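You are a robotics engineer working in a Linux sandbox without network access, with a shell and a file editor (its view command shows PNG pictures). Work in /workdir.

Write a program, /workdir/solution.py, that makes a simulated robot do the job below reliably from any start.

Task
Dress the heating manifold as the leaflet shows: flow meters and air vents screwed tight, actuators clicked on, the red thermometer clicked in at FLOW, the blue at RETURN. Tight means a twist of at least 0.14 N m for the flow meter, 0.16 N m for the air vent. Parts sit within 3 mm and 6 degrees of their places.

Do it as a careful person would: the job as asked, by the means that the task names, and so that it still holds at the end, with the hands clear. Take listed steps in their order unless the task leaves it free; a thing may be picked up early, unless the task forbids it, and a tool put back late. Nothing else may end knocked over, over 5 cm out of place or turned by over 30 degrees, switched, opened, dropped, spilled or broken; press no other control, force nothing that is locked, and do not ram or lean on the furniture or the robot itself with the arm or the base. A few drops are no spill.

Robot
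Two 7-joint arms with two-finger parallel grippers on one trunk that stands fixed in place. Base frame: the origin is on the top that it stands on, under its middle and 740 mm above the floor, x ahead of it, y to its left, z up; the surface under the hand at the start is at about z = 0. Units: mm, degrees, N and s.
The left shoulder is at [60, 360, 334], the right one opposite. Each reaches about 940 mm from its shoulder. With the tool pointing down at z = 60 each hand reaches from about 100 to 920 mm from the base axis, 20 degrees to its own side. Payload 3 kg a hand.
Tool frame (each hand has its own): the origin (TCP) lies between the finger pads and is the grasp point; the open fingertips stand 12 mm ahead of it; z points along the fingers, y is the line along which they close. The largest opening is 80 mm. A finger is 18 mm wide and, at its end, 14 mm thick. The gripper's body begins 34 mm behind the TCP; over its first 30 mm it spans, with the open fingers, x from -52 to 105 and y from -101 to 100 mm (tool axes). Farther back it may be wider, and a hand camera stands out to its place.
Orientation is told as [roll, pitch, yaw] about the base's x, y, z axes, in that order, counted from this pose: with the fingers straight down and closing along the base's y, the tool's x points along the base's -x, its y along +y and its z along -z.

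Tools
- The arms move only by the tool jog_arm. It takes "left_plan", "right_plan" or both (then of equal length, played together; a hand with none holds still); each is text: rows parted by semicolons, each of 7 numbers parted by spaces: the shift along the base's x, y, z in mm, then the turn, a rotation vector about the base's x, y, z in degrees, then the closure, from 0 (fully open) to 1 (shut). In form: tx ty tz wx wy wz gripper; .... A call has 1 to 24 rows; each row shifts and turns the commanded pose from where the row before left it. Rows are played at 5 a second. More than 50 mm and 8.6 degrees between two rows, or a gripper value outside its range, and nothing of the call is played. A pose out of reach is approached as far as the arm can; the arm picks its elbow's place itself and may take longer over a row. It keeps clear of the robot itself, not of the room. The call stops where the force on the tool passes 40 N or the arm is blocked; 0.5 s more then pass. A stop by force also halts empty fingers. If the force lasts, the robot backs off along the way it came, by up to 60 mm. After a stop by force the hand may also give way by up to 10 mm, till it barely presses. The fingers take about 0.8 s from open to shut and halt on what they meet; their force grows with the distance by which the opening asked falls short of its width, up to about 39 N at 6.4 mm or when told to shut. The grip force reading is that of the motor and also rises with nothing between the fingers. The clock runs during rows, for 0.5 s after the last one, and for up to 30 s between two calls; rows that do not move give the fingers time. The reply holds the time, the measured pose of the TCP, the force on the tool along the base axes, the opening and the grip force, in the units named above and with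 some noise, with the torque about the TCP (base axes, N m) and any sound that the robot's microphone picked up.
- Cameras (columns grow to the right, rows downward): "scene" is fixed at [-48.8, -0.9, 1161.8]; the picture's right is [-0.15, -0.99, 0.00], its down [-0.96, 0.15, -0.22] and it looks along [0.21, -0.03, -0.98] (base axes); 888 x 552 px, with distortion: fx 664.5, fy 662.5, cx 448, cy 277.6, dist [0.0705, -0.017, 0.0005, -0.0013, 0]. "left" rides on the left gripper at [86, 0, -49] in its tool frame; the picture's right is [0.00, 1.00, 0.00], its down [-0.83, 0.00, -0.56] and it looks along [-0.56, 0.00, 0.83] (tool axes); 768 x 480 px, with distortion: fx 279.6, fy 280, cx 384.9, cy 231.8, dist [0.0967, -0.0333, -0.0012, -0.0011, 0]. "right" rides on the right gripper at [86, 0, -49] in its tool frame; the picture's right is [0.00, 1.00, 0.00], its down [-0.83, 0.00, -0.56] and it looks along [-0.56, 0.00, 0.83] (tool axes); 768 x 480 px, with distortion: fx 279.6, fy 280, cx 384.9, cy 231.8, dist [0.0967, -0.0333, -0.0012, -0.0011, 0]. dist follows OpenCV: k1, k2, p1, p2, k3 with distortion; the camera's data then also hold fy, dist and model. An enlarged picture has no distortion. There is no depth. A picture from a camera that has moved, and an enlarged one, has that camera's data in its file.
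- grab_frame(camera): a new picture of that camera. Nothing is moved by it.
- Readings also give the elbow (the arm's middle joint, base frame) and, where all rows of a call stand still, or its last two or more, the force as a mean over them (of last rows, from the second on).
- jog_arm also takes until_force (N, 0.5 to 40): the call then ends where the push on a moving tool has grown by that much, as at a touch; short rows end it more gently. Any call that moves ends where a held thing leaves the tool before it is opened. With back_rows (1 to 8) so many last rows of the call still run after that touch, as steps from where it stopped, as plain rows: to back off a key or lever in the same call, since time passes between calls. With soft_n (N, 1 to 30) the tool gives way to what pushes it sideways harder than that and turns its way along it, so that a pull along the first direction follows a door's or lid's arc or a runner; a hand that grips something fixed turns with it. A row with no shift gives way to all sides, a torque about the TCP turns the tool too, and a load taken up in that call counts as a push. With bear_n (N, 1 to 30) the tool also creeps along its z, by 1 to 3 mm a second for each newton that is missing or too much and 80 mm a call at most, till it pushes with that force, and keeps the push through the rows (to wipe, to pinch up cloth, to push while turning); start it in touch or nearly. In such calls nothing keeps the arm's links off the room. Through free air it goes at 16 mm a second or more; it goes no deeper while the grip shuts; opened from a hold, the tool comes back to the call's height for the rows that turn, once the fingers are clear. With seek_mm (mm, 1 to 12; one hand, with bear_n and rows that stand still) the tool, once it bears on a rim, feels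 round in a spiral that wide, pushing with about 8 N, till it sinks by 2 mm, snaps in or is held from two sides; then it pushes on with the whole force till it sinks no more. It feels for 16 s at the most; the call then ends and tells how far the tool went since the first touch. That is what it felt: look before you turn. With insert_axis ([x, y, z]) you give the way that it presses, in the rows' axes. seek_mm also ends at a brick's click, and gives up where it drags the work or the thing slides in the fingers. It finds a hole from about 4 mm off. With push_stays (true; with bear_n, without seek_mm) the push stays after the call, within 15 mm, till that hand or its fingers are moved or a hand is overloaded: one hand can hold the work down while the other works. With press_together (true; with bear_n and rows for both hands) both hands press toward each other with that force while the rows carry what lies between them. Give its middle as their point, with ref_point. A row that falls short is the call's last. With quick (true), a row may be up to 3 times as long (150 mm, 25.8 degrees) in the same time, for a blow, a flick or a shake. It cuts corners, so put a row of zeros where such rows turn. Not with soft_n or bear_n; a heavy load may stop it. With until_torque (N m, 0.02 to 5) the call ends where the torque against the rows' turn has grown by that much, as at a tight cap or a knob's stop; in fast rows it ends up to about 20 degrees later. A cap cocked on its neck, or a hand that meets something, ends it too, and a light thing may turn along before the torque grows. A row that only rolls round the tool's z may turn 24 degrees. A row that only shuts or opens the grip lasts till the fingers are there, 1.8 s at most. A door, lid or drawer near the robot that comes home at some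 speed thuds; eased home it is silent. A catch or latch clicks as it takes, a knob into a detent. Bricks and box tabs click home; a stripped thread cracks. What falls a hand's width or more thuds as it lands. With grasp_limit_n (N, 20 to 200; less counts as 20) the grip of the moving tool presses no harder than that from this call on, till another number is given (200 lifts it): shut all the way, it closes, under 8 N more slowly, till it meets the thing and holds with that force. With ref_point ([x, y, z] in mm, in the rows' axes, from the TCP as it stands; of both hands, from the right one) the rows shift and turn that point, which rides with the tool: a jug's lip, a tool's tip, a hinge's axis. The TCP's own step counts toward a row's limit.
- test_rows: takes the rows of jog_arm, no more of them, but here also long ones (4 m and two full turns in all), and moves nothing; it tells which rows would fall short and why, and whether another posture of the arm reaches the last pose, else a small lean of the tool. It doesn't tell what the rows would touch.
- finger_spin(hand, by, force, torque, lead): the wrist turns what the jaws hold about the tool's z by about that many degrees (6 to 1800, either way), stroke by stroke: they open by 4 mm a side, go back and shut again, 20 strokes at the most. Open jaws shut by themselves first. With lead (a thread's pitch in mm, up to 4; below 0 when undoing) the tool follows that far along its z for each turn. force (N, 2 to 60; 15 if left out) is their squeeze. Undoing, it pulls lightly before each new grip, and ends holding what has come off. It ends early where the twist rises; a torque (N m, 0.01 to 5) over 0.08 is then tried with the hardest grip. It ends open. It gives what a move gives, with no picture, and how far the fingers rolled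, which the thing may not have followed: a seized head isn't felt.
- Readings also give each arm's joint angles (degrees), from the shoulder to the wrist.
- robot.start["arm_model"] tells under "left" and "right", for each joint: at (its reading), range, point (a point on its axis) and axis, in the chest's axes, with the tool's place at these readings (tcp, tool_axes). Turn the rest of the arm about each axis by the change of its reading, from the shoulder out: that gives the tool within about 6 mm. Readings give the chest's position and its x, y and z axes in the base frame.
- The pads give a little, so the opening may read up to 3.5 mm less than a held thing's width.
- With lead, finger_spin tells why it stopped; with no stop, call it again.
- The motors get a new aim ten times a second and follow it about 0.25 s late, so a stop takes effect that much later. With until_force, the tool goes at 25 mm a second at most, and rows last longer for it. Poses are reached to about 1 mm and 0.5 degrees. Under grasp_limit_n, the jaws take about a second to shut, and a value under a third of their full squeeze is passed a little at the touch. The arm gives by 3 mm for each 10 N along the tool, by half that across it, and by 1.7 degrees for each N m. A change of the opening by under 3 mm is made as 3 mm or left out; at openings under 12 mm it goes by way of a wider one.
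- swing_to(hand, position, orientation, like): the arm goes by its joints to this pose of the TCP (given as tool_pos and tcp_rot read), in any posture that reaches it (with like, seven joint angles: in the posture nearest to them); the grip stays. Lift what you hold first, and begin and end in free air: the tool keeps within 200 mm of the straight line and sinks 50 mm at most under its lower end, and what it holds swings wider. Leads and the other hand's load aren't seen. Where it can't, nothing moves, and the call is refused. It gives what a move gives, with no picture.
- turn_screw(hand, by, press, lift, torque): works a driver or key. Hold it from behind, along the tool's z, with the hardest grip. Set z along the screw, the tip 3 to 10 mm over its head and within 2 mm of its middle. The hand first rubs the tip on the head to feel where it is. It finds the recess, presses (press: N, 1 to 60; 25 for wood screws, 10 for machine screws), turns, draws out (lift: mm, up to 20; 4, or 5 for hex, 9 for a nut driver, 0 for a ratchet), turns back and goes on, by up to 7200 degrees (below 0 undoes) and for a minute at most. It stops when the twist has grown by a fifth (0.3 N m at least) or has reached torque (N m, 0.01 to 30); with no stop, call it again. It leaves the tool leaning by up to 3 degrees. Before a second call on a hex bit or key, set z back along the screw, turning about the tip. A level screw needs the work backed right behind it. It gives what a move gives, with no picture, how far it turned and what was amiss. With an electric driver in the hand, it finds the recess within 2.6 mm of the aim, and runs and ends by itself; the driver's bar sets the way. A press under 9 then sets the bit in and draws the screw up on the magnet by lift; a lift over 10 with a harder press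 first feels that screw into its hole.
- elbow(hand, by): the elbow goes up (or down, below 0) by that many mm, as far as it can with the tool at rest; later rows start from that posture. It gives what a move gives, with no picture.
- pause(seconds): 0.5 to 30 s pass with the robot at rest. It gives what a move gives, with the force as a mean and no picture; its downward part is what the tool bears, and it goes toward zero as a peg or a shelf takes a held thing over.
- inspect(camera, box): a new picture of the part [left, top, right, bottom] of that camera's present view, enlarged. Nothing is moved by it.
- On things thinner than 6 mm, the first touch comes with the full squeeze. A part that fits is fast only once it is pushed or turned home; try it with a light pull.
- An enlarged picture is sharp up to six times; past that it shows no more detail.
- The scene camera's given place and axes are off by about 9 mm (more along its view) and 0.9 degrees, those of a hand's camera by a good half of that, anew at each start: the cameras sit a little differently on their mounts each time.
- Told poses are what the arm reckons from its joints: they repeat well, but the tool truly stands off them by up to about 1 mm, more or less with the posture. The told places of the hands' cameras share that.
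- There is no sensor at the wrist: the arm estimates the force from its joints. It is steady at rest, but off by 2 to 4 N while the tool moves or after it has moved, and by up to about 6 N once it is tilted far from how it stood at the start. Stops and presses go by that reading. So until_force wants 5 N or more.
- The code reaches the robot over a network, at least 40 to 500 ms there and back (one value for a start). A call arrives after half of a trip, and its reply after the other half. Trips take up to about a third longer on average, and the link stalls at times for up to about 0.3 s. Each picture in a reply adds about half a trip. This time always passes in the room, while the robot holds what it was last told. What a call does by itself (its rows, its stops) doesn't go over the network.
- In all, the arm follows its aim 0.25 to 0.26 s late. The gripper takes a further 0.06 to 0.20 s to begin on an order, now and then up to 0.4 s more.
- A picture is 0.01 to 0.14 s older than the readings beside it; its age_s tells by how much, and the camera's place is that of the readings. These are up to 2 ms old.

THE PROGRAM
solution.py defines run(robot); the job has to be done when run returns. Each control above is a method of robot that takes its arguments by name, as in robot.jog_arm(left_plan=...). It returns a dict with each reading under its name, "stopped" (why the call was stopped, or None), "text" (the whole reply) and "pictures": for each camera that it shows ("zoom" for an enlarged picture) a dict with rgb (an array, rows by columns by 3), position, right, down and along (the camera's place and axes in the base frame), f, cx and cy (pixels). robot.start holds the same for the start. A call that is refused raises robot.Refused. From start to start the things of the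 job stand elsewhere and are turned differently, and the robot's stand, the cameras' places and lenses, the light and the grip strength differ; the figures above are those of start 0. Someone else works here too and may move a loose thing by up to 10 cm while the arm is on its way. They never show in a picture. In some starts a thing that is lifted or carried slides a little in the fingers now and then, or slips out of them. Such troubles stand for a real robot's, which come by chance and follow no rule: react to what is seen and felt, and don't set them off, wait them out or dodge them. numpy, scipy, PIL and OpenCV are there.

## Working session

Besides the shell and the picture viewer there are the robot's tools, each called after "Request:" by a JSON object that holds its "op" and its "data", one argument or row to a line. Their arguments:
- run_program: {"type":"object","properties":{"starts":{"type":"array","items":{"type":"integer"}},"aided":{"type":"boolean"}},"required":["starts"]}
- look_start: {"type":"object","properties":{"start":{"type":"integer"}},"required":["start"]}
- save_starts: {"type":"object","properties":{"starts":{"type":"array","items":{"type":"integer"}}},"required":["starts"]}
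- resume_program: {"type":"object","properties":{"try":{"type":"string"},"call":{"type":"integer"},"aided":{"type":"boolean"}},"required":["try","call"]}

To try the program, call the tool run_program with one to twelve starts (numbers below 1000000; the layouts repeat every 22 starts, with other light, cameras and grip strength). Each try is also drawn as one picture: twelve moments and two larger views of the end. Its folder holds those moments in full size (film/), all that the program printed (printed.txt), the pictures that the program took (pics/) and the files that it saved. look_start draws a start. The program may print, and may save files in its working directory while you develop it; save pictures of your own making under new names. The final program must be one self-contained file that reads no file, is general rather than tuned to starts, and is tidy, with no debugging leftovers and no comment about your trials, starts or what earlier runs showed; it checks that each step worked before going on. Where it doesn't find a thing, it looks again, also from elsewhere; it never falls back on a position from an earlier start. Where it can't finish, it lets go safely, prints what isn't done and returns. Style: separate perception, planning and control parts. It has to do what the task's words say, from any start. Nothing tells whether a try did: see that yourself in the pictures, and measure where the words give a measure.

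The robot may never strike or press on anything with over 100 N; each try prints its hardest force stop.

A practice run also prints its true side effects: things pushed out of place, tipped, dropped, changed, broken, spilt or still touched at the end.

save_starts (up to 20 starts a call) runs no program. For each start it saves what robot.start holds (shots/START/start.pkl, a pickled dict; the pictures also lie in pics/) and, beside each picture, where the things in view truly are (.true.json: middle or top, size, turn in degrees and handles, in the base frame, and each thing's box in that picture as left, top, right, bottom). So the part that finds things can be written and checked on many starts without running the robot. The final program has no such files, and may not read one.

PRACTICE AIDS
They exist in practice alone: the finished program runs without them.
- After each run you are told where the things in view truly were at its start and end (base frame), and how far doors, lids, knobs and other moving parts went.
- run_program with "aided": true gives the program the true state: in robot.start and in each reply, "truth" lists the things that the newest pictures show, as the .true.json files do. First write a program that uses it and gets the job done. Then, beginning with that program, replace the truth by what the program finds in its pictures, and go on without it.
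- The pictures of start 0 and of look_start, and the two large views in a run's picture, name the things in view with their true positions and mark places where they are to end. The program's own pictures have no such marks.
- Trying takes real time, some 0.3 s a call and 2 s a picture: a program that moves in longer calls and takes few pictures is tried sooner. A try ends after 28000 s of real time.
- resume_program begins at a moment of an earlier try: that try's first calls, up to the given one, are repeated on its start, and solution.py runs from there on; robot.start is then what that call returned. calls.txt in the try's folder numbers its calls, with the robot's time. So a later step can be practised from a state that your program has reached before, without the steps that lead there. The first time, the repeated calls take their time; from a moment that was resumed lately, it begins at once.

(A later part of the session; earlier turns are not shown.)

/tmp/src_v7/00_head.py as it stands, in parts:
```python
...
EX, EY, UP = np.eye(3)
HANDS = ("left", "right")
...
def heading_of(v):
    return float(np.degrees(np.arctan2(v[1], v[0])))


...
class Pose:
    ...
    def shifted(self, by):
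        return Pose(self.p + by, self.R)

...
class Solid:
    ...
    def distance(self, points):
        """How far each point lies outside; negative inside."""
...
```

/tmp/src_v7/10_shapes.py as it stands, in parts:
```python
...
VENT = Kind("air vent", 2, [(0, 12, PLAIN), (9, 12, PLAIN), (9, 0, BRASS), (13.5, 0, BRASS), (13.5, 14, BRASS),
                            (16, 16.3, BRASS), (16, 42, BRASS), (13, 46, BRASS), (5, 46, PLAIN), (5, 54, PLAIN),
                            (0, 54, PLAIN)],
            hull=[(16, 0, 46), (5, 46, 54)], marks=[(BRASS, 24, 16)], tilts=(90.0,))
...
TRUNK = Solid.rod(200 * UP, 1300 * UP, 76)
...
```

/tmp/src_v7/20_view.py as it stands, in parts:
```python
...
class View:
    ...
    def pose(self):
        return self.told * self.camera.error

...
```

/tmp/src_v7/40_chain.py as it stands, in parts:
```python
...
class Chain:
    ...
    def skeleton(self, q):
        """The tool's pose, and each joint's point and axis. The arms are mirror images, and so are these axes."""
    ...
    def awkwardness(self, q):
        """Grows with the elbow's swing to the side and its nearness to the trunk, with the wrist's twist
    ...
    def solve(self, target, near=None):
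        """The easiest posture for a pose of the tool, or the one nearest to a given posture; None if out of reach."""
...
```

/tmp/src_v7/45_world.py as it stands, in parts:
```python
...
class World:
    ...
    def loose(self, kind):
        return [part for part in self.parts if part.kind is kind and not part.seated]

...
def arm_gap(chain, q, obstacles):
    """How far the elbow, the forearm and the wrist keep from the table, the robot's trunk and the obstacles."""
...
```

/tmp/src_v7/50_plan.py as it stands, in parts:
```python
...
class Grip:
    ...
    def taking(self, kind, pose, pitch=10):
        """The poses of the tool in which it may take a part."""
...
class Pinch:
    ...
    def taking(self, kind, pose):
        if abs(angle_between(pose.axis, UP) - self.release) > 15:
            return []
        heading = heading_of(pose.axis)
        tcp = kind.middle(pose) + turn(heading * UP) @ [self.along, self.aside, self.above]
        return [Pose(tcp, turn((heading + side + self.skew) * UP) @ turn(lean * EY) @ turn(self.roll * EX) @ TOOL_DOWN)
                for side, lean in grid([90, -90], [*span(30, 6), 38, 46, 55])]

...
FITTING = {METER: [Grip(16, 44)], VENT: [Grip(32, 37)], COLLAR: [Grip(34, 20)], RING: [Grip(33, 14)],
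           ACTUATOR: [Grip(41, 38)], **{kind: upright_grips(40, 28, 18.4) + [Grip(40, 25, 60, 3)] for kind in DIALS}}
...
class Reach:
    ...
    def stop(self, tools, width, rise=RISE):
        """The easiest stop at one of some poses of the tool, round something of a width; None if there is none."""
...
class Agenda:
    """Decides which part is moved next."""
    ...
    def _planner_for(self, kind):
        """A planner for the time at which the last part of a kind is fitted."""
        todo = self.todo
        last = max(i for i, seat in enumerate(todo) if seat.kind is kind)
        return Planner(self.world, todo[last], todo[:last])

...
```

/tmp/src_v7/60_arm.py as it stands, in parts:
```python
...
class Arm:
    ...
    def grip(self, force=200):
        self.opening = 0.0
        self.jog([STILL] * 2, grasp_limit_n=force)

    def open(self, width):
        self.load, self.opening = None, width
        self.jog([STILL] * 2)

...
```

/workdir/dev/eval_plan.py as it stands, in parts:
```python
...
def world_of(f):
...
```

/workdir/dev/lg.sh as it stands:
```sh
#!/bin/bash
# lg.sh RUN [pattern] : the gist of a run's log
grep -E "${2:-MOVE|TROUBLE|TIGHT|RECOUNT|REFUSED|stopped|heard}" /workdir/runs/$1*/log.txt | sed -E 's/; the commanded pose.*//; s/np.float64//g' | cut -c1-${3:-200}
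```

```bash
cd /workdir; cat /tmp/eval7.txt; dev/lg.sh 051_start67 'MOVE|TROUBLE|RECOUNT|stopped|heard' 230
```

```text
0:  Rm^72 Rm Lm^72 Lm Rm~90 Rm^72 Rm Rm~-70s-20 Rm^72 Rm Lv Rv~90 Rv^70 Lv Lc Rc Rc(2.1,0.5) Lc^55 Lc LT LT Lr Lr(2.1,0.7) Rr^55 Rr Rr^55 Lr La Ra^70 Ra La^70 La Ra^70 La  [34 moves 58s max 9s]
1:  Rc^15(1.6,0.1) Lr^DRAG[-17.  30.](4.1,3.3) Ra^-15(3.3,0.1) Lr^-25 Lm Rm^72 Rm Lm^72 Lm Rm~P9 Rm^72 Lm Lv Lv Lc Rc Rc Rc^55(1.6,0.5) Lc LT LT Lr Rr(0.3,3.2) Rr^55 Lr Rr^-15 Lr La Ra^35 La Ra^70 La Ra~P5 Ra^70 La  [35 moves 353s max 84s]
2:  Lv~P9 Rm^72 Rm Lm^72 Lm Rm^72 Lm Lm^72(1.7,0.4) Lm Lv Lv^70 Lv Rc Rc Lc(2.4,0.4) Lc^55 Lc LT LT Rr^25 Rr Rr^55 Rr Rr^25 Lr Rr^55 Lr Ra^70 Ra Ra^63 Ra La^70 La Ra~P5 Ra^70 La  [36 moves 298s max 45s]
3:  Rm~P9 Lm Rm Rm Rm^72 Rm Lv^70 Lv Lv~110 Lv^70 Lv Lc Rc Rc Rc RT RT Rr Rr Rr^55 Rr Rr^55 Rr Ra Ra^70 Ra La^70 La Ra^70 Ra  [30 moves 46s max 11s]
4:  Lr^25 Lr^DRAG[ 18. -30.](3.7,3.3) Rr^55 Rm Lm Rm^72 Rm Lm^67 Lm Lv Lv Rc Rc Lc(1.9,0.4) Lc^25 Lc RT RT Rr Lr Lr Rr^ Lr Ra^70 Ra Ra^70 Ra La^70(1.9,0.4) La Ra~90 Ra^70 La  [32 moves 87s max 22s]
5:  Rm~P9 RT~P27 Lr^(1.8,0.1) Rm Lm^72 Rm Lm^72 Lm Rm^72 Rm Lv Lv~-70s-20 Rv^70 Lv Rc(1.6,0.5) Lc^55 Lc Rc^15 Rc Lc^55(2.0,0.3) Lc RT15 LT Rr Lr Rr Rr^55 Lr La La^70 La Ra^70r-15(1.6,0.3) Ra Ra~143 Ra^70 La  [36 moves 63s max 9s]
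6:  Lv~90r12(1.6,0.2) Rm Rm^72 Lm Lm~-90 Rm^72 Lm Rm~90s-20 Lm^67 Lm Lv Lv^70 Lv Rc Rc Rc Lc(2.5,0.4) RT LT Rr Rr Rr^55 Lr Lr^15 Lr Ra Ra^70 Ra Ra^70 La Ra~P5 Ra^70 La  [33 moves 70s max 11s]
7:  Ra^70r15(3.0,0.5) Lm Rm^72 Lm Rm~90 Rm^72 Rm Lm~-90 Lm^72 Lm Lv~P9 Lv^70 Lv Rv~P9 Rv^70 Lv Rc Rc Rc Rc^45 Rc LT RT Rr Rr Rr^55 Lr Rr^55 Lr La Ra Ra(0.3,2.5) Ra^70 La  [34 moves 94s max 22s]
8:  Rm^72 Rm Rm^72 Rm Lm~-90 Lm^72 Lm Rm~110 Rm^72 Rm Lv Lv~-90 Lv^70 Lv Lc Rc Rc Lc^35 Lc LT LT15 Rr Lr Rr^25 Rr Lr^15 Lr La Ra^70 Ra La^70 La La^70r15 La  [34 moves 28s max 3s]
9:  Lr^-25 Lm Rm~90 Lm^72 Lm Rm~-90 Rm^72 Rm Lm~90s-20 Lm^72 Lm Lv Rv~-70s-20 Rv^63 Lv Rc Rc Lc(2.2,0.4) Rc(2.4,0.6) LT LT Rr Lr Lr Lr^15 Lr Ra^15 Ra Ra^70 Ra Ra^70r-15 La Ra^70r-15 La  [34 moves 71s max 14s]
10:  Rm~90s-20(1.8,0.2) Rv~P9 Lm Rm^72 Rm Lm^67 Lm Lm~P9 Lm^72 Lm Rv Lv^63 Lv Lc Rc Lc Rc(2.2,0.5) LT RT Rr Rr Lr Lr^55 Lr Ra La Ra^70 La La^70 La  [30 moves 44s max 7s]
11:  Rc^DRAG[45. 78.](3.2,2.1) Rv~90r12 Rm Rm^72 Rm Lm~-90 Lm^72 Lm Rm^72 Rm Rv^70 Rv Rv~P9 Rv^70 Rv Rc Lc^55 Lc Rc^15 Rc Lc^55 Lc LT RT Rr Lr Lr^-15 Lr Rr^55(1.7,0.4) Rr Ra Ra^70 Ra Ra^70 Ra Ra^70r15(2.0,0.4) Ra  [37 moves 62s max 15s]
12:  Lr^25 Lv~P9 Lm Rm Lm^72 Lm Rm~-90 Rm^72 Rm Lv^70 Lv Rv^70r15(1.5,0.3) Lv Rc Rc Lc(2.0,0.4) Rc^25 Rc RT LT Rr Lr Lr Rr^55(2.4,0.3) Lr La Ra^70 Ra Ra^70 La Ra~90 Ra^70 La  [33 moves 76s max 15s]
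13:  Rm^ RT~P27 Lr^DRAG[-18.  30.](3.3,2.5) Lr^35 Rm Lm~-90 Lm^72 Lm Rm~90 Rm^72 Lm Rm~-90 Rm^72 Rm Lv Lv~-90r12 Lv^70 Lv Lc Rc Lc Rc(1.6,0.6) LT RT25 Lr Lr Rr^25 Lr Rr^15 Lr La Ra^70 Ra Ra^70r-15 La Ra~-90 Ra^70 La  [38 moves 109s max 15s]
14:  Rm Rm~130 Rm^72 Rm Rm~145 Rm^72 Rm Rm~145s-20 Rm^72 Rm Lv Lv Rc Lc Lc Rc^35 Rc RT LT Lr Lr(2.2,0.7) Rr^55 Lr Rr^55 Lr Ra Ra^70 Ra Ra^70r-15(2.0,0.5) La Ra^63 La  [32 moves 93s max 13s]
15:  Rv~P9 Rm Lm^72 Lm Rm~-90 Lm^72 Lm Rm~P4 Rm^72 Lm Rv Rv^70 Lv Lc^55 Lc Lc^15 Lc Rc^-25 Rc Rc^15 Lc LT RT15 Rr Rr Lr(2.4,0.7) Rr^55 Rr La Ra^70r15(1.9,0.4) Ra Ra~-90 Ra^70 Ra La~90 La^70 La  [37 moves 74s max 9s]
16:  Rm Lm~-90 Lm^72 Lm Lm~-90 Lm^72 Lm Lm~90s20 Lm^72 Lm Rv Lv Lc Lc Rc Lc^55 Lc LT RT Lr Lr Rr^55(1.9,0.7) Rr Rr^55(2.0,0.6) Rr La Ra^70 Ra La^70r-15(2.0,0.4) La Ra~-90 Ra^70 Ra  [33 moves 29s max 4s]
17:  Rm^72 Rm Lm^72 Lm Rm~-90s-20 Rm^72 Lm Rm~P9 Rm^72 Lm Lv Rv~-90s40 Rv^70 Lv Rc Rc Lc^55 Lc Rc^55 Rc LT LT Rr Lr Rr^55 Lr Lr^-15 Lr Ra Ra Ra^70 La Ra^70r-15(1.7,0.1) La  [34 moves 56s max 7s]
18:  Rm Rm~-90 Rm^72 Rm Rm~110s20 Rm^72 Rm Rm~130 Rm^72 Rm Lv~P9 Lv^70 Lv Lv~P9 Lv^70 Lv Lc Rc Lc Lc^55 Lc LT LT15 Rr Lr Lr Lr^15 Lr Ra La^70 La Ra~-90 Ra^70 Ra Ra~143 Ra^70 Ra  [37 moves 58s max 11s]
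19:  Rm Rm Rm^72 Lm Rm~90 Lm^72 Lm Rv~110s-20 Lv^70 Lv Rv~-70 Lv^70 Lv Lc Rc Rc Rc LT RT Rr Lr Lr(2.2,0.7) Rr^55 Rr La La Ra^70 Ra Ra~-50s-20 Ra^70 Ra  [31 moves 34s max 6s]
20:  RT~P27 Lv~P9 Rm Rm~90 Rm^72 Lm Rm~-90 Rm^72 Rm Rm~P9 Rm^72 Rm Lv Lv^70 Lv Rc Lc Lc^45 Lc Rc^45 Rc LT RT45 Rr Lr Rr^55 Lr Rr^55 Lr Ra^70 Ra Ra^70 Ra Ra^70r-15 La Ra~P5 Ra^70 La  [38 moves 79s max 9s]
21:  Lm^72 Lm Rm~-110 Lm^72 Lm Rm~-90s-20 Rm^72 Rm Rm~P9 Rm^72 Rm Lv Lv Lc Rc Rc(1.6,0.5) Lc^15 Lc RT LT Rr Rr Lr(1.5,0.7) Rr^55 Lr Ra Ra^15 Ra Ra^63 La Ra^63 La  [32 moves 62s max 8s]
[47] RECOUNT gone [] new 20 missing [] cpu 82
[47] MOVE locking collar ^ right h12 t15 s0 r0 [ 138.9 -134.5    8. ] tilt 0 -> [380. 300.   8.] cost 1.6 0.1 cpu 89
[64] TROUBLE swing_to was refused: it found no way there; nothing moved
[64] TROUBLE swing_to was refused: it found no way there; nothing moved
[66] TROUBLE swing_to was refused: it found no way there; nothing moved
[84] MOVE adapter ring ^ left hook [ 121.7 -251.1    5.5] tilt 0 -> [ 104.2 -220.8    5.5] cost 4.2 3.3 cpu 102
[99] MOVE adapter ring ^ left h9.5 t-25 s0 r0 [ 106.2 -224.     5.5] tilt 0 -> [530.  350.    5.5] cost 1.5 0.3 cpu 104
[126] MOVE actuator ^ right h36 t-15 s0 r0 [ 216.  -392.4   26.5] tilt 0 -> [580.  250.   26.5] cost 3.3 0.1 cpu 112
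[156] MOVE flow meter 1 left h44 t0 s0 r0 [294.2  87.8  28. ] tilt 0 -> [325.2 -65.7  94.5] cost 0.1 0.1 cpu 116
[184] * finger_spin l {'by': 480, 'force': 15, 'lead': 1.5, 'torque': 0.25} t=416 [324.9 -65.2 111.2] F [ 0.   1.3 -0.1] w 25.2 q7 -93.7 T 0.09 fingers rolled: 236.0 | strokes: 5 | stopped: the twist at the wrist rose to the torqu
[205] MOVE flow meter ^ right h42 t72 s0 r0 [256.3 191.1  11. ] tilt 97 -> [230. 200.  28.] cost 0.3 0.3 cpu 118
[227] MOVE flow meter 2 right h44 t0 s0 r0 [230.5 199.8  28. ] tilt 0 -> [ 325.2 -115.7   94.5] cost 0.4 0.1 cpu 119
[257] * finger_spin r {'by': 480, 'force': 15, 'lead': 1.5, 'torque': 0.25} t=619 [ 324.8 -115.4  108.7] F [ 0.2  1.2 -0.9] w 25.4 q7 14.4 T 0.01 fingers rolled: 242.0 | strokes: 5 | stopped: the twist at the wrist rose to the tor
[278] MOVE flow meter ^ right h42 t72 s0 r0 [353.5 107.   11. ] tilt 97 -> [230. 200.  28.] cost 0.8 0.3 cpu 122
[298] MOVE flow meter 3 right h44 t0 s0 r0 [230.4 200.   28. ] tilt 0 -> [ 325.2 -165.7   94.5] cost 0.4 0.7 cpu 124
[328] * finger_spin r {'by': 480, 'force': 15, 'lead': 1.5, 'torque': 0.25} t=820 [ 324.6 -165.5  109.6] F [ 0.   0.9 -0.3] w 25.2 q7 -18.4 T 0.03 fingers rolled: 225.0 | strokes: 5 | stopped: the twist at the wrist rose to the to
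[349] MOVE flow meter ~ right pinch9.0 [226.2  85.6  11. ] tilt 97 -> [180. 150.  11.] cost 0.3 0.7 cpu 131
[364] * jog_arm r {'until_force': 12} t=880 [180.9 150.1  20.6] F [ 3.2  0.4 -0.5] w 55.4 q7 40.6 T 0.17 stopped in row 2 (right hand): the force on the tool changed by as much as was asked
[367] MOVE flow meter ^ right h42 t72 s0 r0 [181.6 149.3  11. ] tilt 97 -> [330. 100.  28.] cost 1.0 0.7 cpu 135
[372] TROUBLE swing_to was refused: it found no way there; nothing moved
[373] TROUBLE swing_to was refused: it found no way there; nothing moved
[374] TROUBLE swing_to was refused: it found no way there; nothing moved
[390] MOVE flow meter 4 left h44 t0 s0 r0 [330.4 100.2  28. ] tilt 0 -> [ 325.2 -215.7   94.5] cost 0.1 0.0 cpu 137
[423] * finger_spin l {'by': 480, 'force': 15, 'lead': 1.5, 'torque': 0.25} t=1071 [ 323.9 -215.8  109.8] F [0.1 0.7 0.9] w 25.4 q7 -64.1 T 0.02 fingers rolled: 170.0 | strokes: 5 | stopped: the twist at the wrist rose to the torq
[444] MOVE air vent at FLOW left h37 t0 s0 r0 [ 404.5 -195.3   27. ] tilt 0 -> [ 325.2 -280.7   93.5] cost 0.1 0.0 cpu 139
[471] * finger_spin l {'by': 480, 'force': 15, 'lead': 1.5, 'torque': 0.25} t=1230 [ 324.4 -281.   106.9] F [0.1 2.4 0.1] w 48.5 q7 -25.4 T 0.11 fingers rolled: 209.0 | strokes: 4 | stopped: the twist at the wrist rose to the torq
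[492] MOVE air vent at RETURN left h37 t0 s0 r0 [ 416.4 -285.4   27. ] tilt 0 -> [ 235.2 -280.7   93.5] cost 0.2 1.3 cpu 141
[519] * finger_spin l {'by': 964, 'force': 15, 'lead': 1.5} t=1300 [ 235.  -279.5  108. ] F [-0.1  2.  -0.2] w 31.7 q7 -196.2 T 0.09 fingers rolled: 0.0 | strokes: 0 | stopped: the wrist has no room to roll
[520] * finger_spin l {'by': 480, 'force': 15, 'lead': 1.5, 'torque': 0.25} t=1303 [ 235.  -279.5  108. ] F [ 0.   2.1 -0.2] w 31.7 q7 -196.2 T 0.09 fingers rolled: 0.0 | strokes: 0 | stopped: the wrist has no room to roll
[593] TROUBLE the air vent at RETURN is not seen home on its place
[597] RECOUNT gone [] new [] missing [] cpu 143
[597] MOVE air vent at RETURN left h37 t0 s0 r0 [ 234.9 -279.9   96.2] tilt 1 -> [ 235.2 -280.7   93.5] cost 1.4 1.3 cpu 144
[607] * jog_arm l {'until_force': 10} t=1441 [ 235.  -279.9  106.8] F [0.2 1.4 0.7] w 31.2 q7 -192.9 T 0.1 stopped in row 1 (left hand): the force on the tool changed by as much as was asked
[612] * finger_spin l {'by': -1800, 'force': 40, 'lead': -1.5} t=1446 [ 235.  -279.9  106.7] F [0.5 1.4 0.7] w 31.2 q7 -192.9 T 0.1 fingers rolled: 0.0 | strokes: 0 | stopped: the wrist has no room to roll
[614] * jog_arm l {'until_force': 22} t=1448 [ 234.9 -279.5  107.3] F [0.5 1.3 1.2] w 31.2 q7 -193.1 T 0.07 stopped in row 1 (left hand): the force on the tool changed by as much as was asked
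[616] TROUBLE the air vent does not come up
[624] RECOUNT gone [] new [] missing [] cpu 145
[624] MOVE air vent at RETURN left h37 t0 s0 r0 [ 234.9 -280.4   96.5] tilt 1 -> [ 235.2 -280.7   93.5] cost 1.4 1.3 cpu 145
[634] * jog_arm l {'until_force': 10} t=1481 [ 234.6 -280.3  106.8] F [2.1 1.6 0.3] w 31.2 q7 -193.1 T 0.03 stopped in row 1 (left hand): the force on the tool changed by as much as was asked
[641] * finger_spin l {'by': 625, 'force': 15, 'lead': 1.5} t=1489 [ 234.6 -280.3  106.6] F [0.3 2.2 1.2] w 31.4 q7 -192.8 T 0.02 fingers rolled: 0.0 | strokes: 0 | stopped: the wrist has no room to roll
[642] * finger_spin l {'by': 480, 'force': 15, 'lead': 1.5, 'torque': 0.25} t=1491 [ 234.6 -280.3  106.6] F [0.5 2.3 1.3] w 31.4 q7 -192.8 T 0.0 fingers rolled: 0.0 | strokes: 0 | stopped: the wrist has no room to roll
[715] MOVE locking collar 1 left h20 t0 s0 r0 [465.4 211.4   8. ] tilt 0 -> [325.2 -65.7  79.5] cost 0.1 0.4 cpu 147
[737] MOVE locking collar 2 right h20 t0 s0 r0 [337.5 179.3   8. ] tilt 0 -> [ 325.2 -115.7   79.5] cost 0.1 0.5 cpu 150
[759] MOVE locking collar 3 left h20 t0 s0 r0 [379.6 300.3   8. ] tilt 0 -> [ 325.2 -165.7   79.5] cost 0.8 0.4 cpu 152
[781] MOVE locking collar ^ right h16.3 t55 s0 r0 [ 24.6 124.5   8. ] tilt 0 -> [380. 200.   8.] cost 1.6 0.5 cpu 157
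[805] MOVE locking collar 4 left h20 t0 s0 r0 [380.4 200.8   8. ] tilt 0 -> [ 325.2 -215.7   79.5] cost 0.1 0.4 cpu 158
[831] MOVE red thermometer at FLOW left h28 t0 s0 r0 [415.7 -93.4  22. ] tilt 0 -> [325.2   3.3  84.1] cost 0.6 0.1 cpu 159
[847] * jog_arm l {'bear_n': 16, 'soft_n': 4} t=1837 [325.3   3.6 100.6] F [-2.1  1.6  6.5] w 38.4 q7 -90.4 T 0.01 heard: snap
[850] MOVE blue thermometer at RETURN left h28 t0 s0 r0 [428.5  42.6  16. ] tilt 0 -> [235.2   3.3  84.1] cost 0.5 0.1 cpu 161
[867] * jog_arm l {'bear_n': 16, 'soft_n': 4} t=1869 [234.7   3.5 100. ] F [-2.9  4.5 14.2] w 38.4 q7 -127.2 T 0.03 heard: snap
[870] MOVE adapter ring 1 left h14 t0 s0 r0 [530.7 351.    5.5] tilt 0 -> [235.2 -65.7  72. ] cost 0.1 0.5 cpu 163
[894] MOVE adapter ring 2 right h14 t0 s0 r0 [ 379.2 -491.1    5.5] tilt 0 -> [ 235.2 -115.7   72. ] cost 0.3 3.2 cpu 165
[913] TROUBLE swing_to was refused: it found no way there; nothing moved
[914] TROUBLE swing_to was refused: it found no way there; nothing moved
[915] TROUBLE swing_to was refused: it found no way there; nothing moved
[916] TROUBLE swing_to was refused: it found no way there; nothing moved
[922] * jog_arm r {'bear_n': 8} t=1961 [ 235.5 -114.1   78.4] F [-2.1 -3.4  4.6] w 31.7 q7 40.5 T 0.09 stopped in row 14 (right hand): the force on the tool passed its limit at 40 N (the readings are from after the stop)
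[925] MOVE adapter ring ^ right h16.3 t55 s0 r0 [ 108.1 -497.     5.5] tilt 0 -> [380.  200.    5.5] cost 0.2 0.5 cpu 175
[955] MOVE adapter ring 3 left h14 t0 s0 r0 [380.3 200.3   5.5] tilt 0 -> [ 235.2 -165.7   72. ] cost 0.1 0.9 cpu 177
[982] MOVE adapter ring ^ right h9.5 t15 s0 r0 [  82.4 -138.3    5.5] tilt 0 -> [380.  200.    5.5] cost 1.2 0.1 cpu 183
[1001] TROUBLE swing_to was refused: it found no way there; nothing moved
[1001] TROUBLE swing_to was refused: it found no way there; nothing moved
[1003] TROUBLE swing_to was refused: it found no way there; nothing moved
[1016] MOVE adapter ring 4 left h14 t0 s0 r0 [380.3 199.6   5.5] tilt 0 -> [ 235.2 -215.7   72. ] cost 0.1 1.1 cpu 185
[1042] MOVE actuator 1 left h38 t0 s0 r0 [578.7 249.4  26.5] tilt 0 -> [235.2 -65.7  93. ] cost 0.1 0.0 cpu 187
[1066] * jog_arm l {'bear_n': 24, 'soft_n': 4} t=2214 [234.5 -65.6 104.6] F [-1.5  4.7 22.6] w 40.3 q7 -75.1 T 0.09 heard: snap
[1069] MOVE actuator ^ right h36 t35 s0 r0 [ 292.  -434.    26.5] tilt 0 -> [ 280.  -400.    26.5] cost 0.1 0.3 cpu 199
[1088] MOVE actuator 2 left h38 t0 s0 r0 [ 279.5 -399.7   26.5] tilt 0 -> [ 235.2 -115.7   93. ] cost 1.0 0.0 cpu 200
[1116] * jog_arm l {'bear_n': 24, 'soft_n': 4} t=2312 [ 234.8 -115.4  104.2] F [-2.2  4.1 21.5] w 40.3 q7 -25.6 T 0.12 heard: snap
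[1119] MOVE actuator ^ right h35 t70 s0 r0 [ 381.1 -388.3   20.5] tilt 90 -> [330.  150.   26.5] cost 0.7 0.3 cpu 208
[1143] MOVE actuator 3 left h38 t0 s0 r0 [328.9 148.8  26.5] tilt 0 -> [ 235.2 -165.7   93. ] cost 0.3 0.1 cpu 209
[1168] * jog_arm l {'bear_n': 24, 'soft_n': 4} t=2406 [ 234.5 -165.3  104.2] F [ 1.   2.7 23.7] w 40.3 q7 -23.3 T 0.1 heard: snap
[1171] MOVE actuator ~ right pinch5.0 [ 502.8 -400.    20.5] tilt 90 -> [ 480.  -500.    20.5] cost 0.1 0.2 cpu 223
[1190] MOVE actuator ^ right h35 t70 s0 r0 [ 455.7 -497.8   20.5] tilt 90 -> [330.  150.   26.5] cost 0.4 0.3 cpu 231
[1211] MOVE actuator 4 left h38 t0 s0 r0 [330.9 149.7  26.5] tilt 0 -> [ 235.2 -215.7   93. ] cost 0.3 0.4 cpu 234
[1236] * jog_arm l {'bear_n': 24, 'soft_n': 4} t=2542 [ 234.7 -215.3  104.5] F [ 0.5  3.7 22.9] w 40.1 q7 -22.3 T 0.0 heard: snap
```

View /workdir/runs/051_start67/film.png

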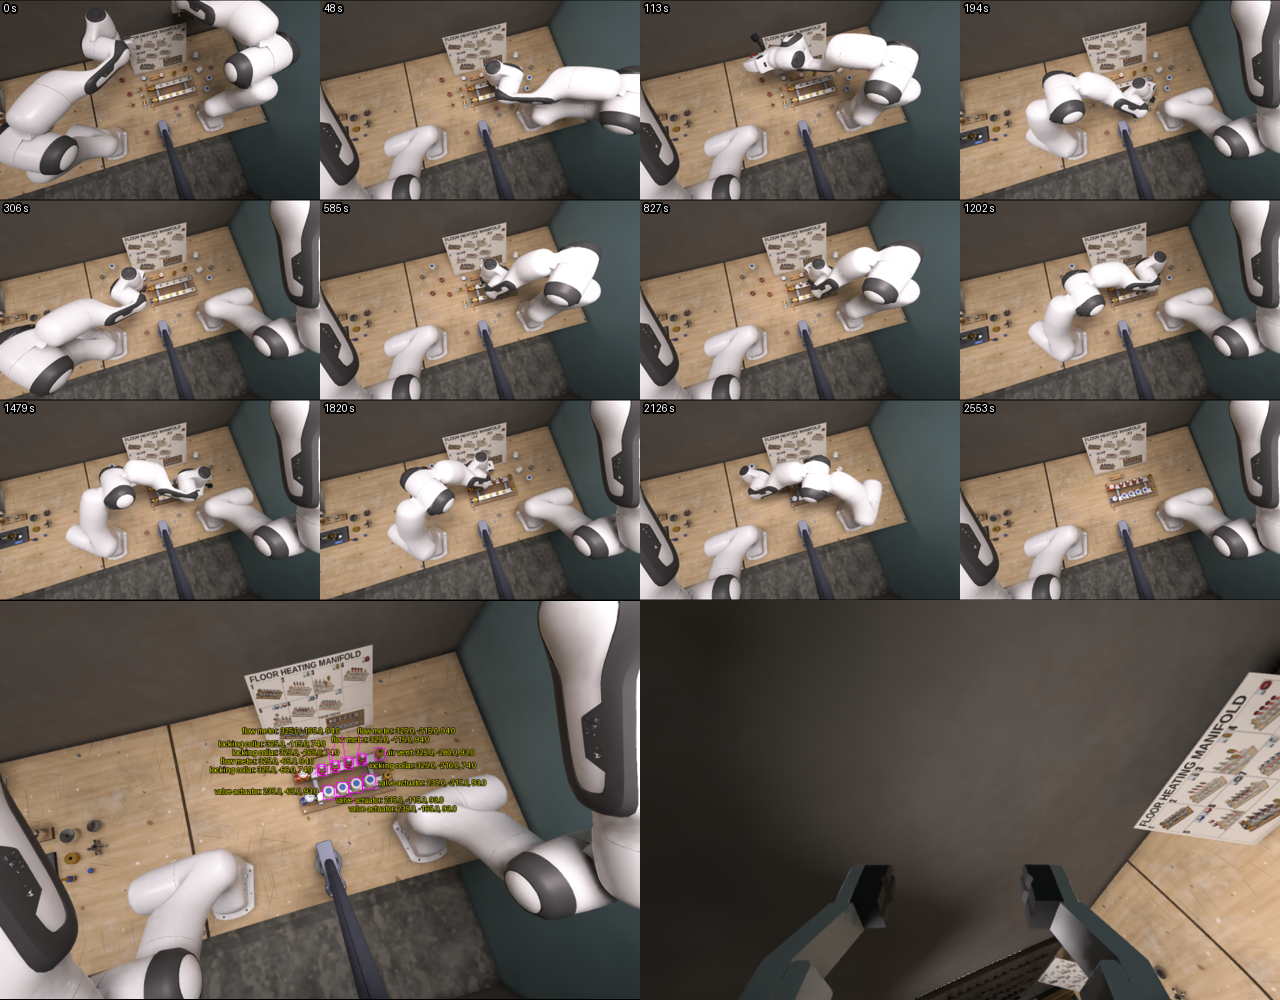

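```bash
cd /workdir && dev/L 051_start67 505 545 220; echo; grep -n "MOVE air vent at RETURN" -A45 runs/037_start45/log.txt | cut -c1-200 | sed -n 18,50p
```

```text
[505]   swing_to l  t=1281 [ 235.1 -281.2  161.9] F [ 0.2  1.2 -2. ] w 31.4 q7 -194.0 T 0.12 
[506]   jog_arm l  t=1282 [ 234.9 -281.1  161.8] F [ 0.4  1.1 -2.1] w 31.4 q7 -194.0 T 0.15 
[507]   locate_held d=[ 0.1 -0.2 -0.1] ang=[ 0.   0.8 -0. ] s=0.60
[508]   locate_guide d=[-0.3  0.7 -0. ]
[509] * jog_arm l {'until_force': 16} t=1286 [ 234.9 -280.1  119.8] F [-0.1  0.5 -1.6] w 31.4 q7 -192.5 T 0.04 
[510]   jog_arm l  t=1287 [ 235.  -280.   119.8] F [ 0.   0.5 -1.6] w 31.4 q7 -192.5 T 0.03 
[511] * jog_arm l {'bear_n': 8} t=1291 [ 234.6 -280.3  108.1] F [0.4 1.3 6.6] w 31.4 q7 -192.0 T 0.07 
[512]   jog_arm l  t=1293 [ 234.6 -280.3  108. ] F [0.8 1.6 0.8] w 42.5 q7 -192.0 T 0.05 
[513]   jog_arm l  t=1294 [ 234.8 -279.2  104.6] F [ 0.5  1.2 -1. ] w 42.5 q7 -191.9 T 0.04 
[514]   jog_arm l  t=1295 [ 234.9 -279.2  108.1] F [ 1.   1.7 -2.3] w 42.5 q7 -192.0 T 0.1 
[515] * jog_arm l {'until_force': 10} t=1296 [ 234.9 -279.2  108.1] F [ 1.   1.7 -2.4] w 42.5 q7 -192.0 T 0.1 
[518]   jog_arm l  t=1297 [ 235.8 -279.7  108.2] F [-0.5  1.9 -0.3] w 42.5 q7 -196.3 T 0.09 
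[519] * finger_spin l {'by': 964, 'force': 15, 'lead': 1.5} t=1300 [ 235.  -279.5  108. ] F [-0.1  2.  -0.2] w 31.7 q7 -196.2 T 0.09 fingers rolled: 0.0 | strokes: 0 | stopped: the wrist has no room to roll
[520] * finger_spin l {'by': 480, 'force': 15, 'lead': 1.5, 'torque': 0.25} t=1303 [ 235.  -279.5  108. ] F [ 0.   2.1 -0.2] w 31.7 q7 -196.2 T 0.09 fingers rolled: 0.0 | strokes: 0 | stopped: the wrist has no room to ro
[523]   jog_arm l  t=1304 [ 234.9 -279.6  107.9] F [0.3 1.2 0. ] w 31.7 q7 -194.8 T 0.12 
[524]   jog_arm l  t=1306 [ 234.9 -279.6  107.9] F [ 0.2  1.3 -0.1] w 41.8 q7 -194.8 T 0.12 
[525]   jog_arm l  t=1307 [ 234.9 -279.6  107.9] F [0.2 1.3 0. ] w 41.8 q7 -194.8 T 0.11 
[526] * jog_arm l {'until_force': 10} t=1308 [ 235.  -279.4  103.5] F [ 0.5  0.7 -1.2] w 41.8 q7 -194.7 T 0.24 
[527]   jog_arm l  t=1309 [ 235.  -279.3  103.2] F [ 0.6  0.9 -0.3] w 41.8 q7 -185.0 T 0.09 
[528] * jog_arm l {'grasp_limit_n': 31} t=1311 [ 234.8 -279.3  103.3] F [-1.9  2.5  0.4] w 31.4 q7 -185.0 T 0.09 
[529]   jog_arm l  t=1313 [ 235.1 -279.4  103.2] F [-0.1  0.6 -0.1] w 31.4 q7 -203.6 T 0.08 
[530]   jog_arm l  t=1314 [ 235.1 -279.4  103.1] F [ 0.   0.8 -0.3] w 41.5 q7 -203.6 T 0.07 
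[531]   jog_arm l  t=1316 [ 234.7 -279.8  103.4] F [ 0.4  0.9 -0.8] w 41.5 q7 -184.1 T 0.1 
[532] * jog_arm l {'grasp_limit_n': 31} t=1317 [ 234.7 -279.7  103.4] F [ 0.3  0.9 -0.8] w 31.4 q7 -184.1 T 0.12 
[533]   jog_arm l  t=1320 [ 234.9 -279.8  103.3] F [0.5 2.1 0.4] w 31.4 q7 -203.3 T 0.08 
[534]   jog_arm l  t=1321 [ 234.9 -279.8  103.2] F [0.7 1.8 0.7] w 42.5 q7 -203.7 T 0.04 
[535]   jog_arm l  t=1322 [ 235.  -280.1  103.2] F [ 1.1  1.8 -1.2] w 42.5 q7 -184.4 T -0.02 
[536] * jog_arm l {'grasp_limit_n': 31} t=1324 [ 234.7 -280.1  103.2] F [ 0.9  1.8 -0.9] w 31.7 q7 -184.5 T 0.0 
[537]   jog_arm l  t=1326 [ 234.8 -280.1  103.1] F [1.2 2.5 0.3] w 31.7 q7 -203.0 T 0.12 
[538]   jog_arm l  t=1328 [ 234.7 -280.1  103.1] F [1.2 2.5 0.1] w 41.5 q7 -203.0 T 0.09 
[539]   jog_arm l  t=1329 [ 235.3 -280.2  103.4] F [ 0.6  1.  -0.2] w 41.5 q7 -184.9 T 0.06 
[540] * jog_arm l {'grasp_limit_n': 31} t=1331 [ 234.6 -280.1  103.3] F [-0.3  0.6  0.5] w 31.4 q7 -184.9 T 0.15 
[541]   jog_arm l  t=1334 [ 234.6 -280.1  103.2] F [-0.7  0.3 -0.4] w 31.4 q7 -203.5 T 0.02 
[542]   jog_arm l  t=1335 [ 234.6 -280.1  103.1] F [-0.4  0.5 -0.7] w 42.5 q7 -203.5 T 0.01 
[543]   jog_arm l  t=1336 [ 235.  -279.8  103.4] F [ 0.5 -0.3  0.1] w 42.5 q7 -184.6 T 0.12 
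[544] * jog_arm l {'grasp_limit_n': 31} t=1338 [ 234.7 -279.8  103.3] F [-0.7  0.6 -0.1] w 31.4 q7 -184.5 T 0.09 
[545]   jog_arm l  t=1340 [ 234.9 -279.8  103.3] F [ 0.6  1.  -1.2] w 31.4 q7 -203.1 T 0.04 

469-[485] TROUBLE swing_to was refused: it found no way there; nothing moved
470-[484] REFUSED swing_to left [235.17, -279.97, 161.9] [68.2, 31.3, 7.2, 100.5, -5.0, 48.5, -46.1] from [68.0, 29.8, 2.8, 101.2, -1.8, 49.0, -66.5]
471-[485]   swing_to l  t=1168 [ 258.3 -271.5  165.7] F [-1.1 -1.2  1.2] w 31.6 q7 -56.3 T 0.1 
472-[486] TROUBLE swing_to was refused: it found no way there; nothing moved
473-[485] REFUSED swing_to left [235.17, -279.97, 161.9] [68.2, 31.3, 7.2, 100.5, -5.0, 48.5, -46.1] from [67.8, 30.6, 5.4, 100.9, -3.6, 48.6, -56.3]
474-[486]   jog_arm l  t=1169 [ 234.9 -279.4  162.2] F [-1.3 -1.5  1. ] w 31.6 q7 -44.8 T 0.09 
475-[487]   jog_arm l  t=1170 [ 235.1 -279.3  162.2] F [-1.4 -1.3  1. ] w 31.6 q7 -44.8 T 0.09 
476-[488]   locate_held d=[-0.5  0.2 -0.3] ang=[ 0.2  0.6 -0. ] s=0.67
477-[489]   locate_guide d=[-0.7 -0.  -0. ]
478-[490] * jog_arm l {'until_force': 16} t=1174 [ 235.3 -280.3  119.3] F [-2.4 -1.  -0.8] w 31.6 q7 -44.3 T 0.28 
479-[491]   jog_arm l  t=1175 [ 235.3 -280.3  119.4] F [-2.5 -0.9 -0.7] w 31.6 q7 -44.3 T 0.27 
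480-[492] * jog_arm l {'bear_n': 8} t=1178 [ 235.8 -279.7  107.5] F [-3.6  2.2  5.8] w 31.6 q7 -44.1 T 0.25 
481-[493]   jog_arm l  t=1180 [ 235.8 -279.7  107.5] F [-2.6 -1.1  0.2] w 41.6 q7 -44.1 T 0.26 
482-[494]   jog_arm l  t=1181 [ 235.5 -280.8  104.7] F [-1.3 -1.7 -1.8] w 41.6 q7 -44.0 T 0.26 
483-[495]   jog_arm l  t=1182 [ 234.8 -280.7  107.3] F [-1.8 -1.8  0.7] w 41.6 q7 -43.8 T 0.17 
484-[496] * jog_arm l {'until_force': 10} t=1183 [ 234.8 -280.7  107.2] F [-2.  -1.7  0.7] w 41.6 q7 -43.8 T 0.17 
485-[499]   jog_arm l  t=1185 [ 235.  -280.3  107.9] F [-2.8 -2.3 -0.5] w 41.6 q7 -75.9 T 0.03 
486-[500] * finger_spin l {'by': 869, 'force': 15, 'lead': 1.5} t=1251 [ 236.1 -280.1  105.4] F [-2.5 -1.4 -0.3] w 48.4 q7 -88.1 T 0.05 fingers rolled: 390.0 | strokes: 8
487-[501] * finger_spin l {'by': 480, 'force': 15, 'lead': 1.5, 'torque': 0.25} t=1317 [ 235.3 -279.9  103.7] F [-2.2 -2.   0.7] w 48.8 q7 -92.6 T 0.08 fingers rolled: 420.0 | strokes: 7
488-[504]   jog_arm l  t=1319 [ 235.  -279.9  103.5] F [-1.9 -1.8 -0.9] w 48.8 q7 -31.1 T 0.06 
489-[505]   jog_arm l  t=1320 [ 235.  -279.9  103.5] F [-1.6 -2.6 -1.5] w 41.6 q7 -31.1 T 0.04 
490-[506]   jog_arm l  t=1321 [ 234.4 -280.8  103.1] F [-2.3 -0.6 -0.6] w 41.6 q7 -31.5 T 0.06 
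491-[507] * jog_arm l {'until_force': 10} t=1322 [ 234.5 -280.8  103.3] F [-2.3 -0.5 -0.5] w 41.6 q7 -31.5 T 0.06 
492-[508]   jog_arm l  t=1324 [ 235.5 -280.7  103. ] F [-1.9 -0.2  0.3] w 41.6 q7 -8.9 T 0.03 
493-[509] * jog_arm l {'grasp_limit_n': 31} t=1325 [ 235.7 -280.7  102.9] F [-2.3 -0.5  0.6] w 31.6 q7 -9.0 T 0.05 
494-[510]   jog_arm l  t=1328 [ 235.1 -280.2  102.7] F [-0.7  0.2 -0.6] w 31.6 q7 -54.5 T 0.06 
495-[511]   jog_arm l  t=1330 [ 234.5 -280.7  102.9] F [-2.6  0.7  0. ] w 42.4 q7 -54.5 T 0.19 
496-[512]   jog_arm l  t=1331 [ 234.7 -280.7  102.9] F [-2.6 -0.9  1.7] w 42.4 q7 -8.9 T 0.12 
497-[513] * jog_arm l {'grasp_limit_n': 31} t=1333 [ 235.3 -280.7  103.2] F [-1.4  0.2  1.3] w 31.2 q7 -9.3 T 0.11 
```

```bash
cd /workdir && dev/L 051_start67 894 925 260; sed -n 515,519p runs/051_start67/calls.txt | cut -c1-300
```

```text
[894]   locate_fitted adapter ring d=[ 0.4 -0.3 -0.7] ang=0.1 s=0.66
[894] MOVE adapter ring 2 right h14 t0 s0 r0 [ 379.2 -491.1    5.5] tilt 0 -> [ 235.2 -115.7   72. ] cost 0.3 3.2 cpu 165
[895]   swing_to l  t=1915 [494.5   4.4 438.3] F [0.5 1.6 0.9] w 47.3 q7 -81.5 T 0.01 
[896]   swing_to l  t=1918 [386.5 388.7 914.9] F [ 0.3  1.9 -0.8] w 47.3 q7 -89.2 T 0.06 
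[897]   jog_arm r  t=1919 [ 385.7 -331.6  915.2] F [-4.6  0.1 -1. ] w 48.0 q7 -89.7 T 0.08 
[898]   swing_to r  t=1920 [ 592.8 -417.2  559.7] F [-1.6 -0.1 -1.9] w 48.0 q7 -98.7 T 0.07 
[899]   swing_to r  t=1922 [ 492.1 -495.7  188.6] F [-1.   0.9 -1.8] w 48.0 q7 -108.3 T -0.05 
[900]   swing_to r  t=1923 [ 378.7 -491.2   78.7] F [-0.6  0.3 -0.7] w 48.0 q7 -112.7 T 0.02 
[901]   jog_arm r  t=1924 [ 379.2 -491.    78.9] F [-0.6  0.1 -0.8] w 48.0 q7 -112.5 T 0.02 
[902]   locate_resting adapter ring d=[0.1 0.5 0. ] ang=0.0 s=0.79
[903]   jog_arm r  t=1926 [ 379.4 -490.3   70.7] F [ 2.1  1.3 -0.8] w 48.0 q7 -113.0 T 0.1 
[904] * jog_arm r {'until_force': 14} t=1929 [ 379.  -490.1   14.2] F [-0.3  0.4  0.1] w 48.0 q7 -111.3 T 0.13 
[905] * jog_arm r {'grasp_limit_n': 200} t=1931 [ 378.9 -490.    14.1] F [-0.3  0.4  0. ] w 31.7 q7 -111.3 T 0.13 
[906] * jog_arm r {'until_force': 22} t=1934 [ 379.3 -490.2   79.2] F [-0.5  0.6  0. ] w 31.7 q7 -111.5 T 0.12 
[907]   swing_to r  t=1937 [ 429.9 -510.9  380.1] F [ 0.1 -0.7 -0.9] w 31.7 q7 -112.3 T 0.03 
[908]   swing_to r  t=1939 [ 431.5 -368.6  215. ] F [ 1.   1.2 -0.4] w 31.7 q7 -64.6 T 0.14 
[909]   swing_to r  t=1940 [ 381.7 -241.   154.5] F [1.8 0.5 0.5] w 31.7 q7 -29.5 T 0.21 
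[910]   swing_to r  t=1942 [ 327.4 -115.9  188.6] F [ 1.4  0.2 -0.8] w 31.7 q7 5.5 T -0.01 
[911]   swing_to r  t=1944 [295.9 -39.8 319.8] F [ 1.9  1.8 -1.1] w 31.7 q7 41.8 T 0.01 
[912]   swing_to r  t=1945 [293.4 -35.1 379.7] F [-0.6 -0.5 -1. ] w 31.7 q7 53.5 T 0.06 
[913] TROUBLE swing_to was refused: it found no way there; nothing moved
[913]   swing_to r  t=1946 [303.3 -66.9 257.9] F [ 0.3  0.9 -0.5] w 31.7 q7 57.8 T 0.1 
[914] TROUBLE swing_to was refused: it found no way there; nothing moved
[914]   swing_to r  t=1948 [287.2 -85.7 205.2] F [-0.1 -0.8 -0.4] w 31.7 q7 59.1 T 0.1 
[915] TROUBLE swing_to was refused: it found no way there; nothing moved
[915]   jog_arm r  t=1950 [ 257.  -105.1  161.4] F [ 0.8  0.3 -0.4] w 31.7 q7 59.4 T 0.08 
[916] TROUBLE swing_to was refused: it found no way there; nothing moved
[916]   jog_arm r  t=1952 [ 234.7 -115.6  141.1] F [0.7 1.  0.3] w 31.7 q7 51.5 T 0.02 
[917]   jog_arm r  t=1953 [ 234.7 -115.5  141.2] F [0.7 0.9 0.4] w 31.7 q7 51.6 T 0.02 
[918]   locate_held d=[ 0.1 -0.9 -0. ] ang=[-0.  -0.1  0. ] s=0.77
[919]   locate_guide d=[-0.1  0.1 -0. ]
[920] * jog_arm r {'until_force': 16} t=1956 [ 234.8 -115.2   98.6] F [0.2 0.5 0.7] w 31.7 q7 47.6 T 0.21 
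[921]   jog_arm r  t=1958 [ 234.9 -115.2   98.7] F [0.2 0.4 0.9] w 31.7 q7 47.6 T 0.21 
[922] * jog_arm r {'bear_n': 8} t=1961 [ 235.5 -114.1   78.4] F [-2.1 -3.4  4.6] w 31.7 q7 40.5 T 0.09 stopped in row 14 (right hand): the force on the tool passed its limit at 40 N (the readings are from after the stop)
[923]   jog_arm r  t=1963 [ 235.3 -114.1   78.4] F [-1.4 -0.5  2. ] w 46.8 q7 40.4 T 0.12 
[924]   jog_arm r  t=1964 [ 235.9 -114.6  140.4] F [-0.6  0.2 -2. ] w 46.6 q7 48.4 T 0.06 
[925]   locate_fitted adapter ring d=[-0.   0.3 -0.3] ang=0.1 s=0.71
[925] MOVE adapter ring ^ right h16.3 t55 s0 r0 [ 108.1 -497.     5.5] tilt 0 -> [380.  200.    5.5] cost 0.2 0.5 cpu 175
515 1295.9 s jog_arm
516 1296.1 s test_rows
517 1296.2 s test_rows
518 1297.3 s jog_arm
519 1300.4 s finger_spin
```

```bash
cd /workdir && export OMP_NUM_THREADS=1 OPENBLAS_NUM_THREADS=1 && cat > /tmp/d1.py <<'E'
exec(open('/workdir/dev/eval_plan.py').read().split("if __name__")[0])
w=world_of('/workdir/dev/worlds/1.pkl'); A=Agenda(w)
P=A._planner_for(VENT); part=w.loose(VENT)[0]; seat=P.seat
print(seat.name, seat.pose.p, w.chains['left'].low, w.chains['left'].high)
for side in HANDS:
    r=P.then(side,part); grip=FITTING[VENT][0]
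    tools=grip.taking(seat.kind, seat.pose.shifted(seat.drop*UP),8); rise=seat.mouth-seat.drop+48
    for t in tools:
        room=r.room(t,grip.width,rise)
        if not room: continue
        low=r.chain.solve(t); high=None if low is None else r.chain.solve(t.shifted(rise*UP),low)
        if high is None: print(side,round(heading_of(t.R[:,0])),room,'noik'); continue
        tool, points, axes = r.chain.skeleton(low)
        forearm = points[3] + np.outer([0, 1 / 6, 1 / 3], points[4] - points[3])
        s=r.stop([t],grip.width,rise)
        print(side,round(heading_of(t.R[:,0])),np.round(room,1),[round(float(arm_gap(r.chain,q,r.for_arm))) for q in (low,high)],TRUNK.distance(forearm).round(),[round(float(r.chain.awkwardness(q)),2) for q in (low,high)],low.round(),s and round(s.cost,2))
E
python3 /tmp/d1.py
```

```text
air vent at RETURN [ 235.4  -279.65   66.5 ] [-160.  -95. -160.   10. -160.  -29. -205.] [160.  95. 160. 170. 160. 175. 115.]
left -124 [ 7.8 14. ] [60, 59] [268. 237. 215.] [1.7, 1.84] [  25.   62.   63.   96.  -62.   63. -197.] 2.6
left -116 [14 14] [49, 48] [232. 205. 188.] [1.29, 1.44] [  32.   52.   51.   98.  -48.   55. -194.] 1.67
left -108 [14 14] [35, 33] [190. 168. 157.] [0.95, 1.08] [  42.   44.   37.   99.  -34.   48. -193.] 1.35
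left -100 [10.7 14. ] [19, 19] [152. 133. 127.] [0.64, 0.73] [  54.   39.   23.  100.  -21.   45. -193.] 1.56
left -92 [1.9 5. ] [3, 5] [115.  98.  97.] [0.33, 0.36] [  67.   37.    8.  101.   -7.   43. -193.] None
left -36 [ 4.7 14. ] [1, 3] [110.  94.  93.] [0.14, 0.14] [  69.   37.    6.  101.   -6.   43. -138.] None
left -28 [14 14] [1, 3] [110.  94.  93.] [0.14, 0.14] [  69.   37.    6.  101.   -6.   43. -130.] None
left -20 [14 14] [1, 3] [110.  94.  93.] [0.14, 0.14] [  69.   37.    6.  101.   -6.   43. -122.] None
left -12 [14 14] [1, 3] [110.  94.  93.] [0.14, 0.14] [  69.   37.    6.  101.   -6.   43. -114.] None
left -4 [14 14] [1, 3] [110.  94.  93.] [0.14, 0.14] [  69.   37.    6.  101.   -6.   43. -106.] None
left 4 [14 14] [1, 3] [110.  94.  93.] [0.14, 0.14] [ 69.  37.   6. 101.  -6.  43. -98.] None
left 12 [14 14] [1, 3] [110.  94.  93.] [0.14, 0.14] [ 69.  37.   6. 101.  -6.  43. -90.] None
left 20 [14 14] [1, 3] [110.  94.  93.] [0.14, 0.14] [ 69.  37.   6. 101.  -6.  43. -82.] None
left 28 [14 14] [1, 3] [110.  94.  93.] [0.14, 0.14] [ 69.  37.   6. 101.  -6.  43. -74.] None
left 36 [14 14] [1, 3] [110.  94.  93.] [0.14, 0.14] [ 69.  37.   6. 101.  -6.  43. -66.] None
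left 44 [14 14] [1, 3] [110.  94.  93.] [0.14, 0.14] [ 69.  37.   6. 101.  -6.  43. -58.] None
left 52 [14 14] [1, 3] [110.  94.  93.] [0.14, 0.14] [ 69.  37.   6. 101.  -6.  43. -50.] None
left 60 [14 14] [1, 3] [110.  94.  93.] [0.14, 0.14] [ 69.  37.   6. 101.  -6.  43. -42.] None
left 68 [14 14] [1, 3] [110.  94.  93.] [0.14, 0.14] [ 69.  37.   6. 101.  -6.  43. -34.] None
left 76 [14 14] [1, 3] [110.  94.  93.] [0.14, 0.14] [ 69.  37.   6. 101.  -6.  43. -26.] None
left 84 [ 5.9 14. ] [1, 3] [110.  94.  93.] [0.14, 0.14] [ 69.  37.   6. 101.  -6.  43. -18.] None
left 148 [ 9.3 14. ] [1, 3] [110.  94.  93.] [0.14, 0.14] [ 69.  37.   6. 101.  -6.  43.  46.] None
left 156 [14 14] [1, 3] [110.  94.  93.] [0.14, 0.14] [ 69.  37.   7. 101.  -6.  43.  54.] None
left 164 [14 14] [1, 3] [110.  94.  93.] [0.14, 0.14] [ 69.  37.   7. 101.  -6.  43.  62.] None
left 172 [ 9.6 14. ] [1, 3] [110.  94.  93.] [0.14, 0.14] [ 69.  37.   7. 101.  -6.  43.  70.] None
right -124 (np.float64(7.795279909110988), 14) noik
right -116 (14, 14) noik
right -108 (14, 14) noik
right -100 (np.float64(10.722303888978601), 14) noik
right -92 (np.float64(1.8732133391968517), 5) noik
right -36 (np.float64(4.682017708815096), 14) noik
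right -28 (14, 14) noik
right -20 (14, 14) noik
right -12 (14, 14) noik
right -4 (14, 14) noik
right 4 (14, 14) noik
right 12 (14, 14) noik
right 20 (14, 14) noik
right 28 (14, 14) noik
right 36 (14, 14) noik
right 44 (14, 14) noik
right 52 (14, 14) noik
right 60 (14, 14) noik
right 68 (14, 14) noik
right 76 (14, 14) noik
right 84 (np.float64(5.940790464168373), 14) noik
right 148 (np.float64(9.26827453103786), 14) noik
right 156 (14, 14) noik
right 164 (14, 14) noik
right 172 (np.float64(9.592538173592771), 14) noik
```

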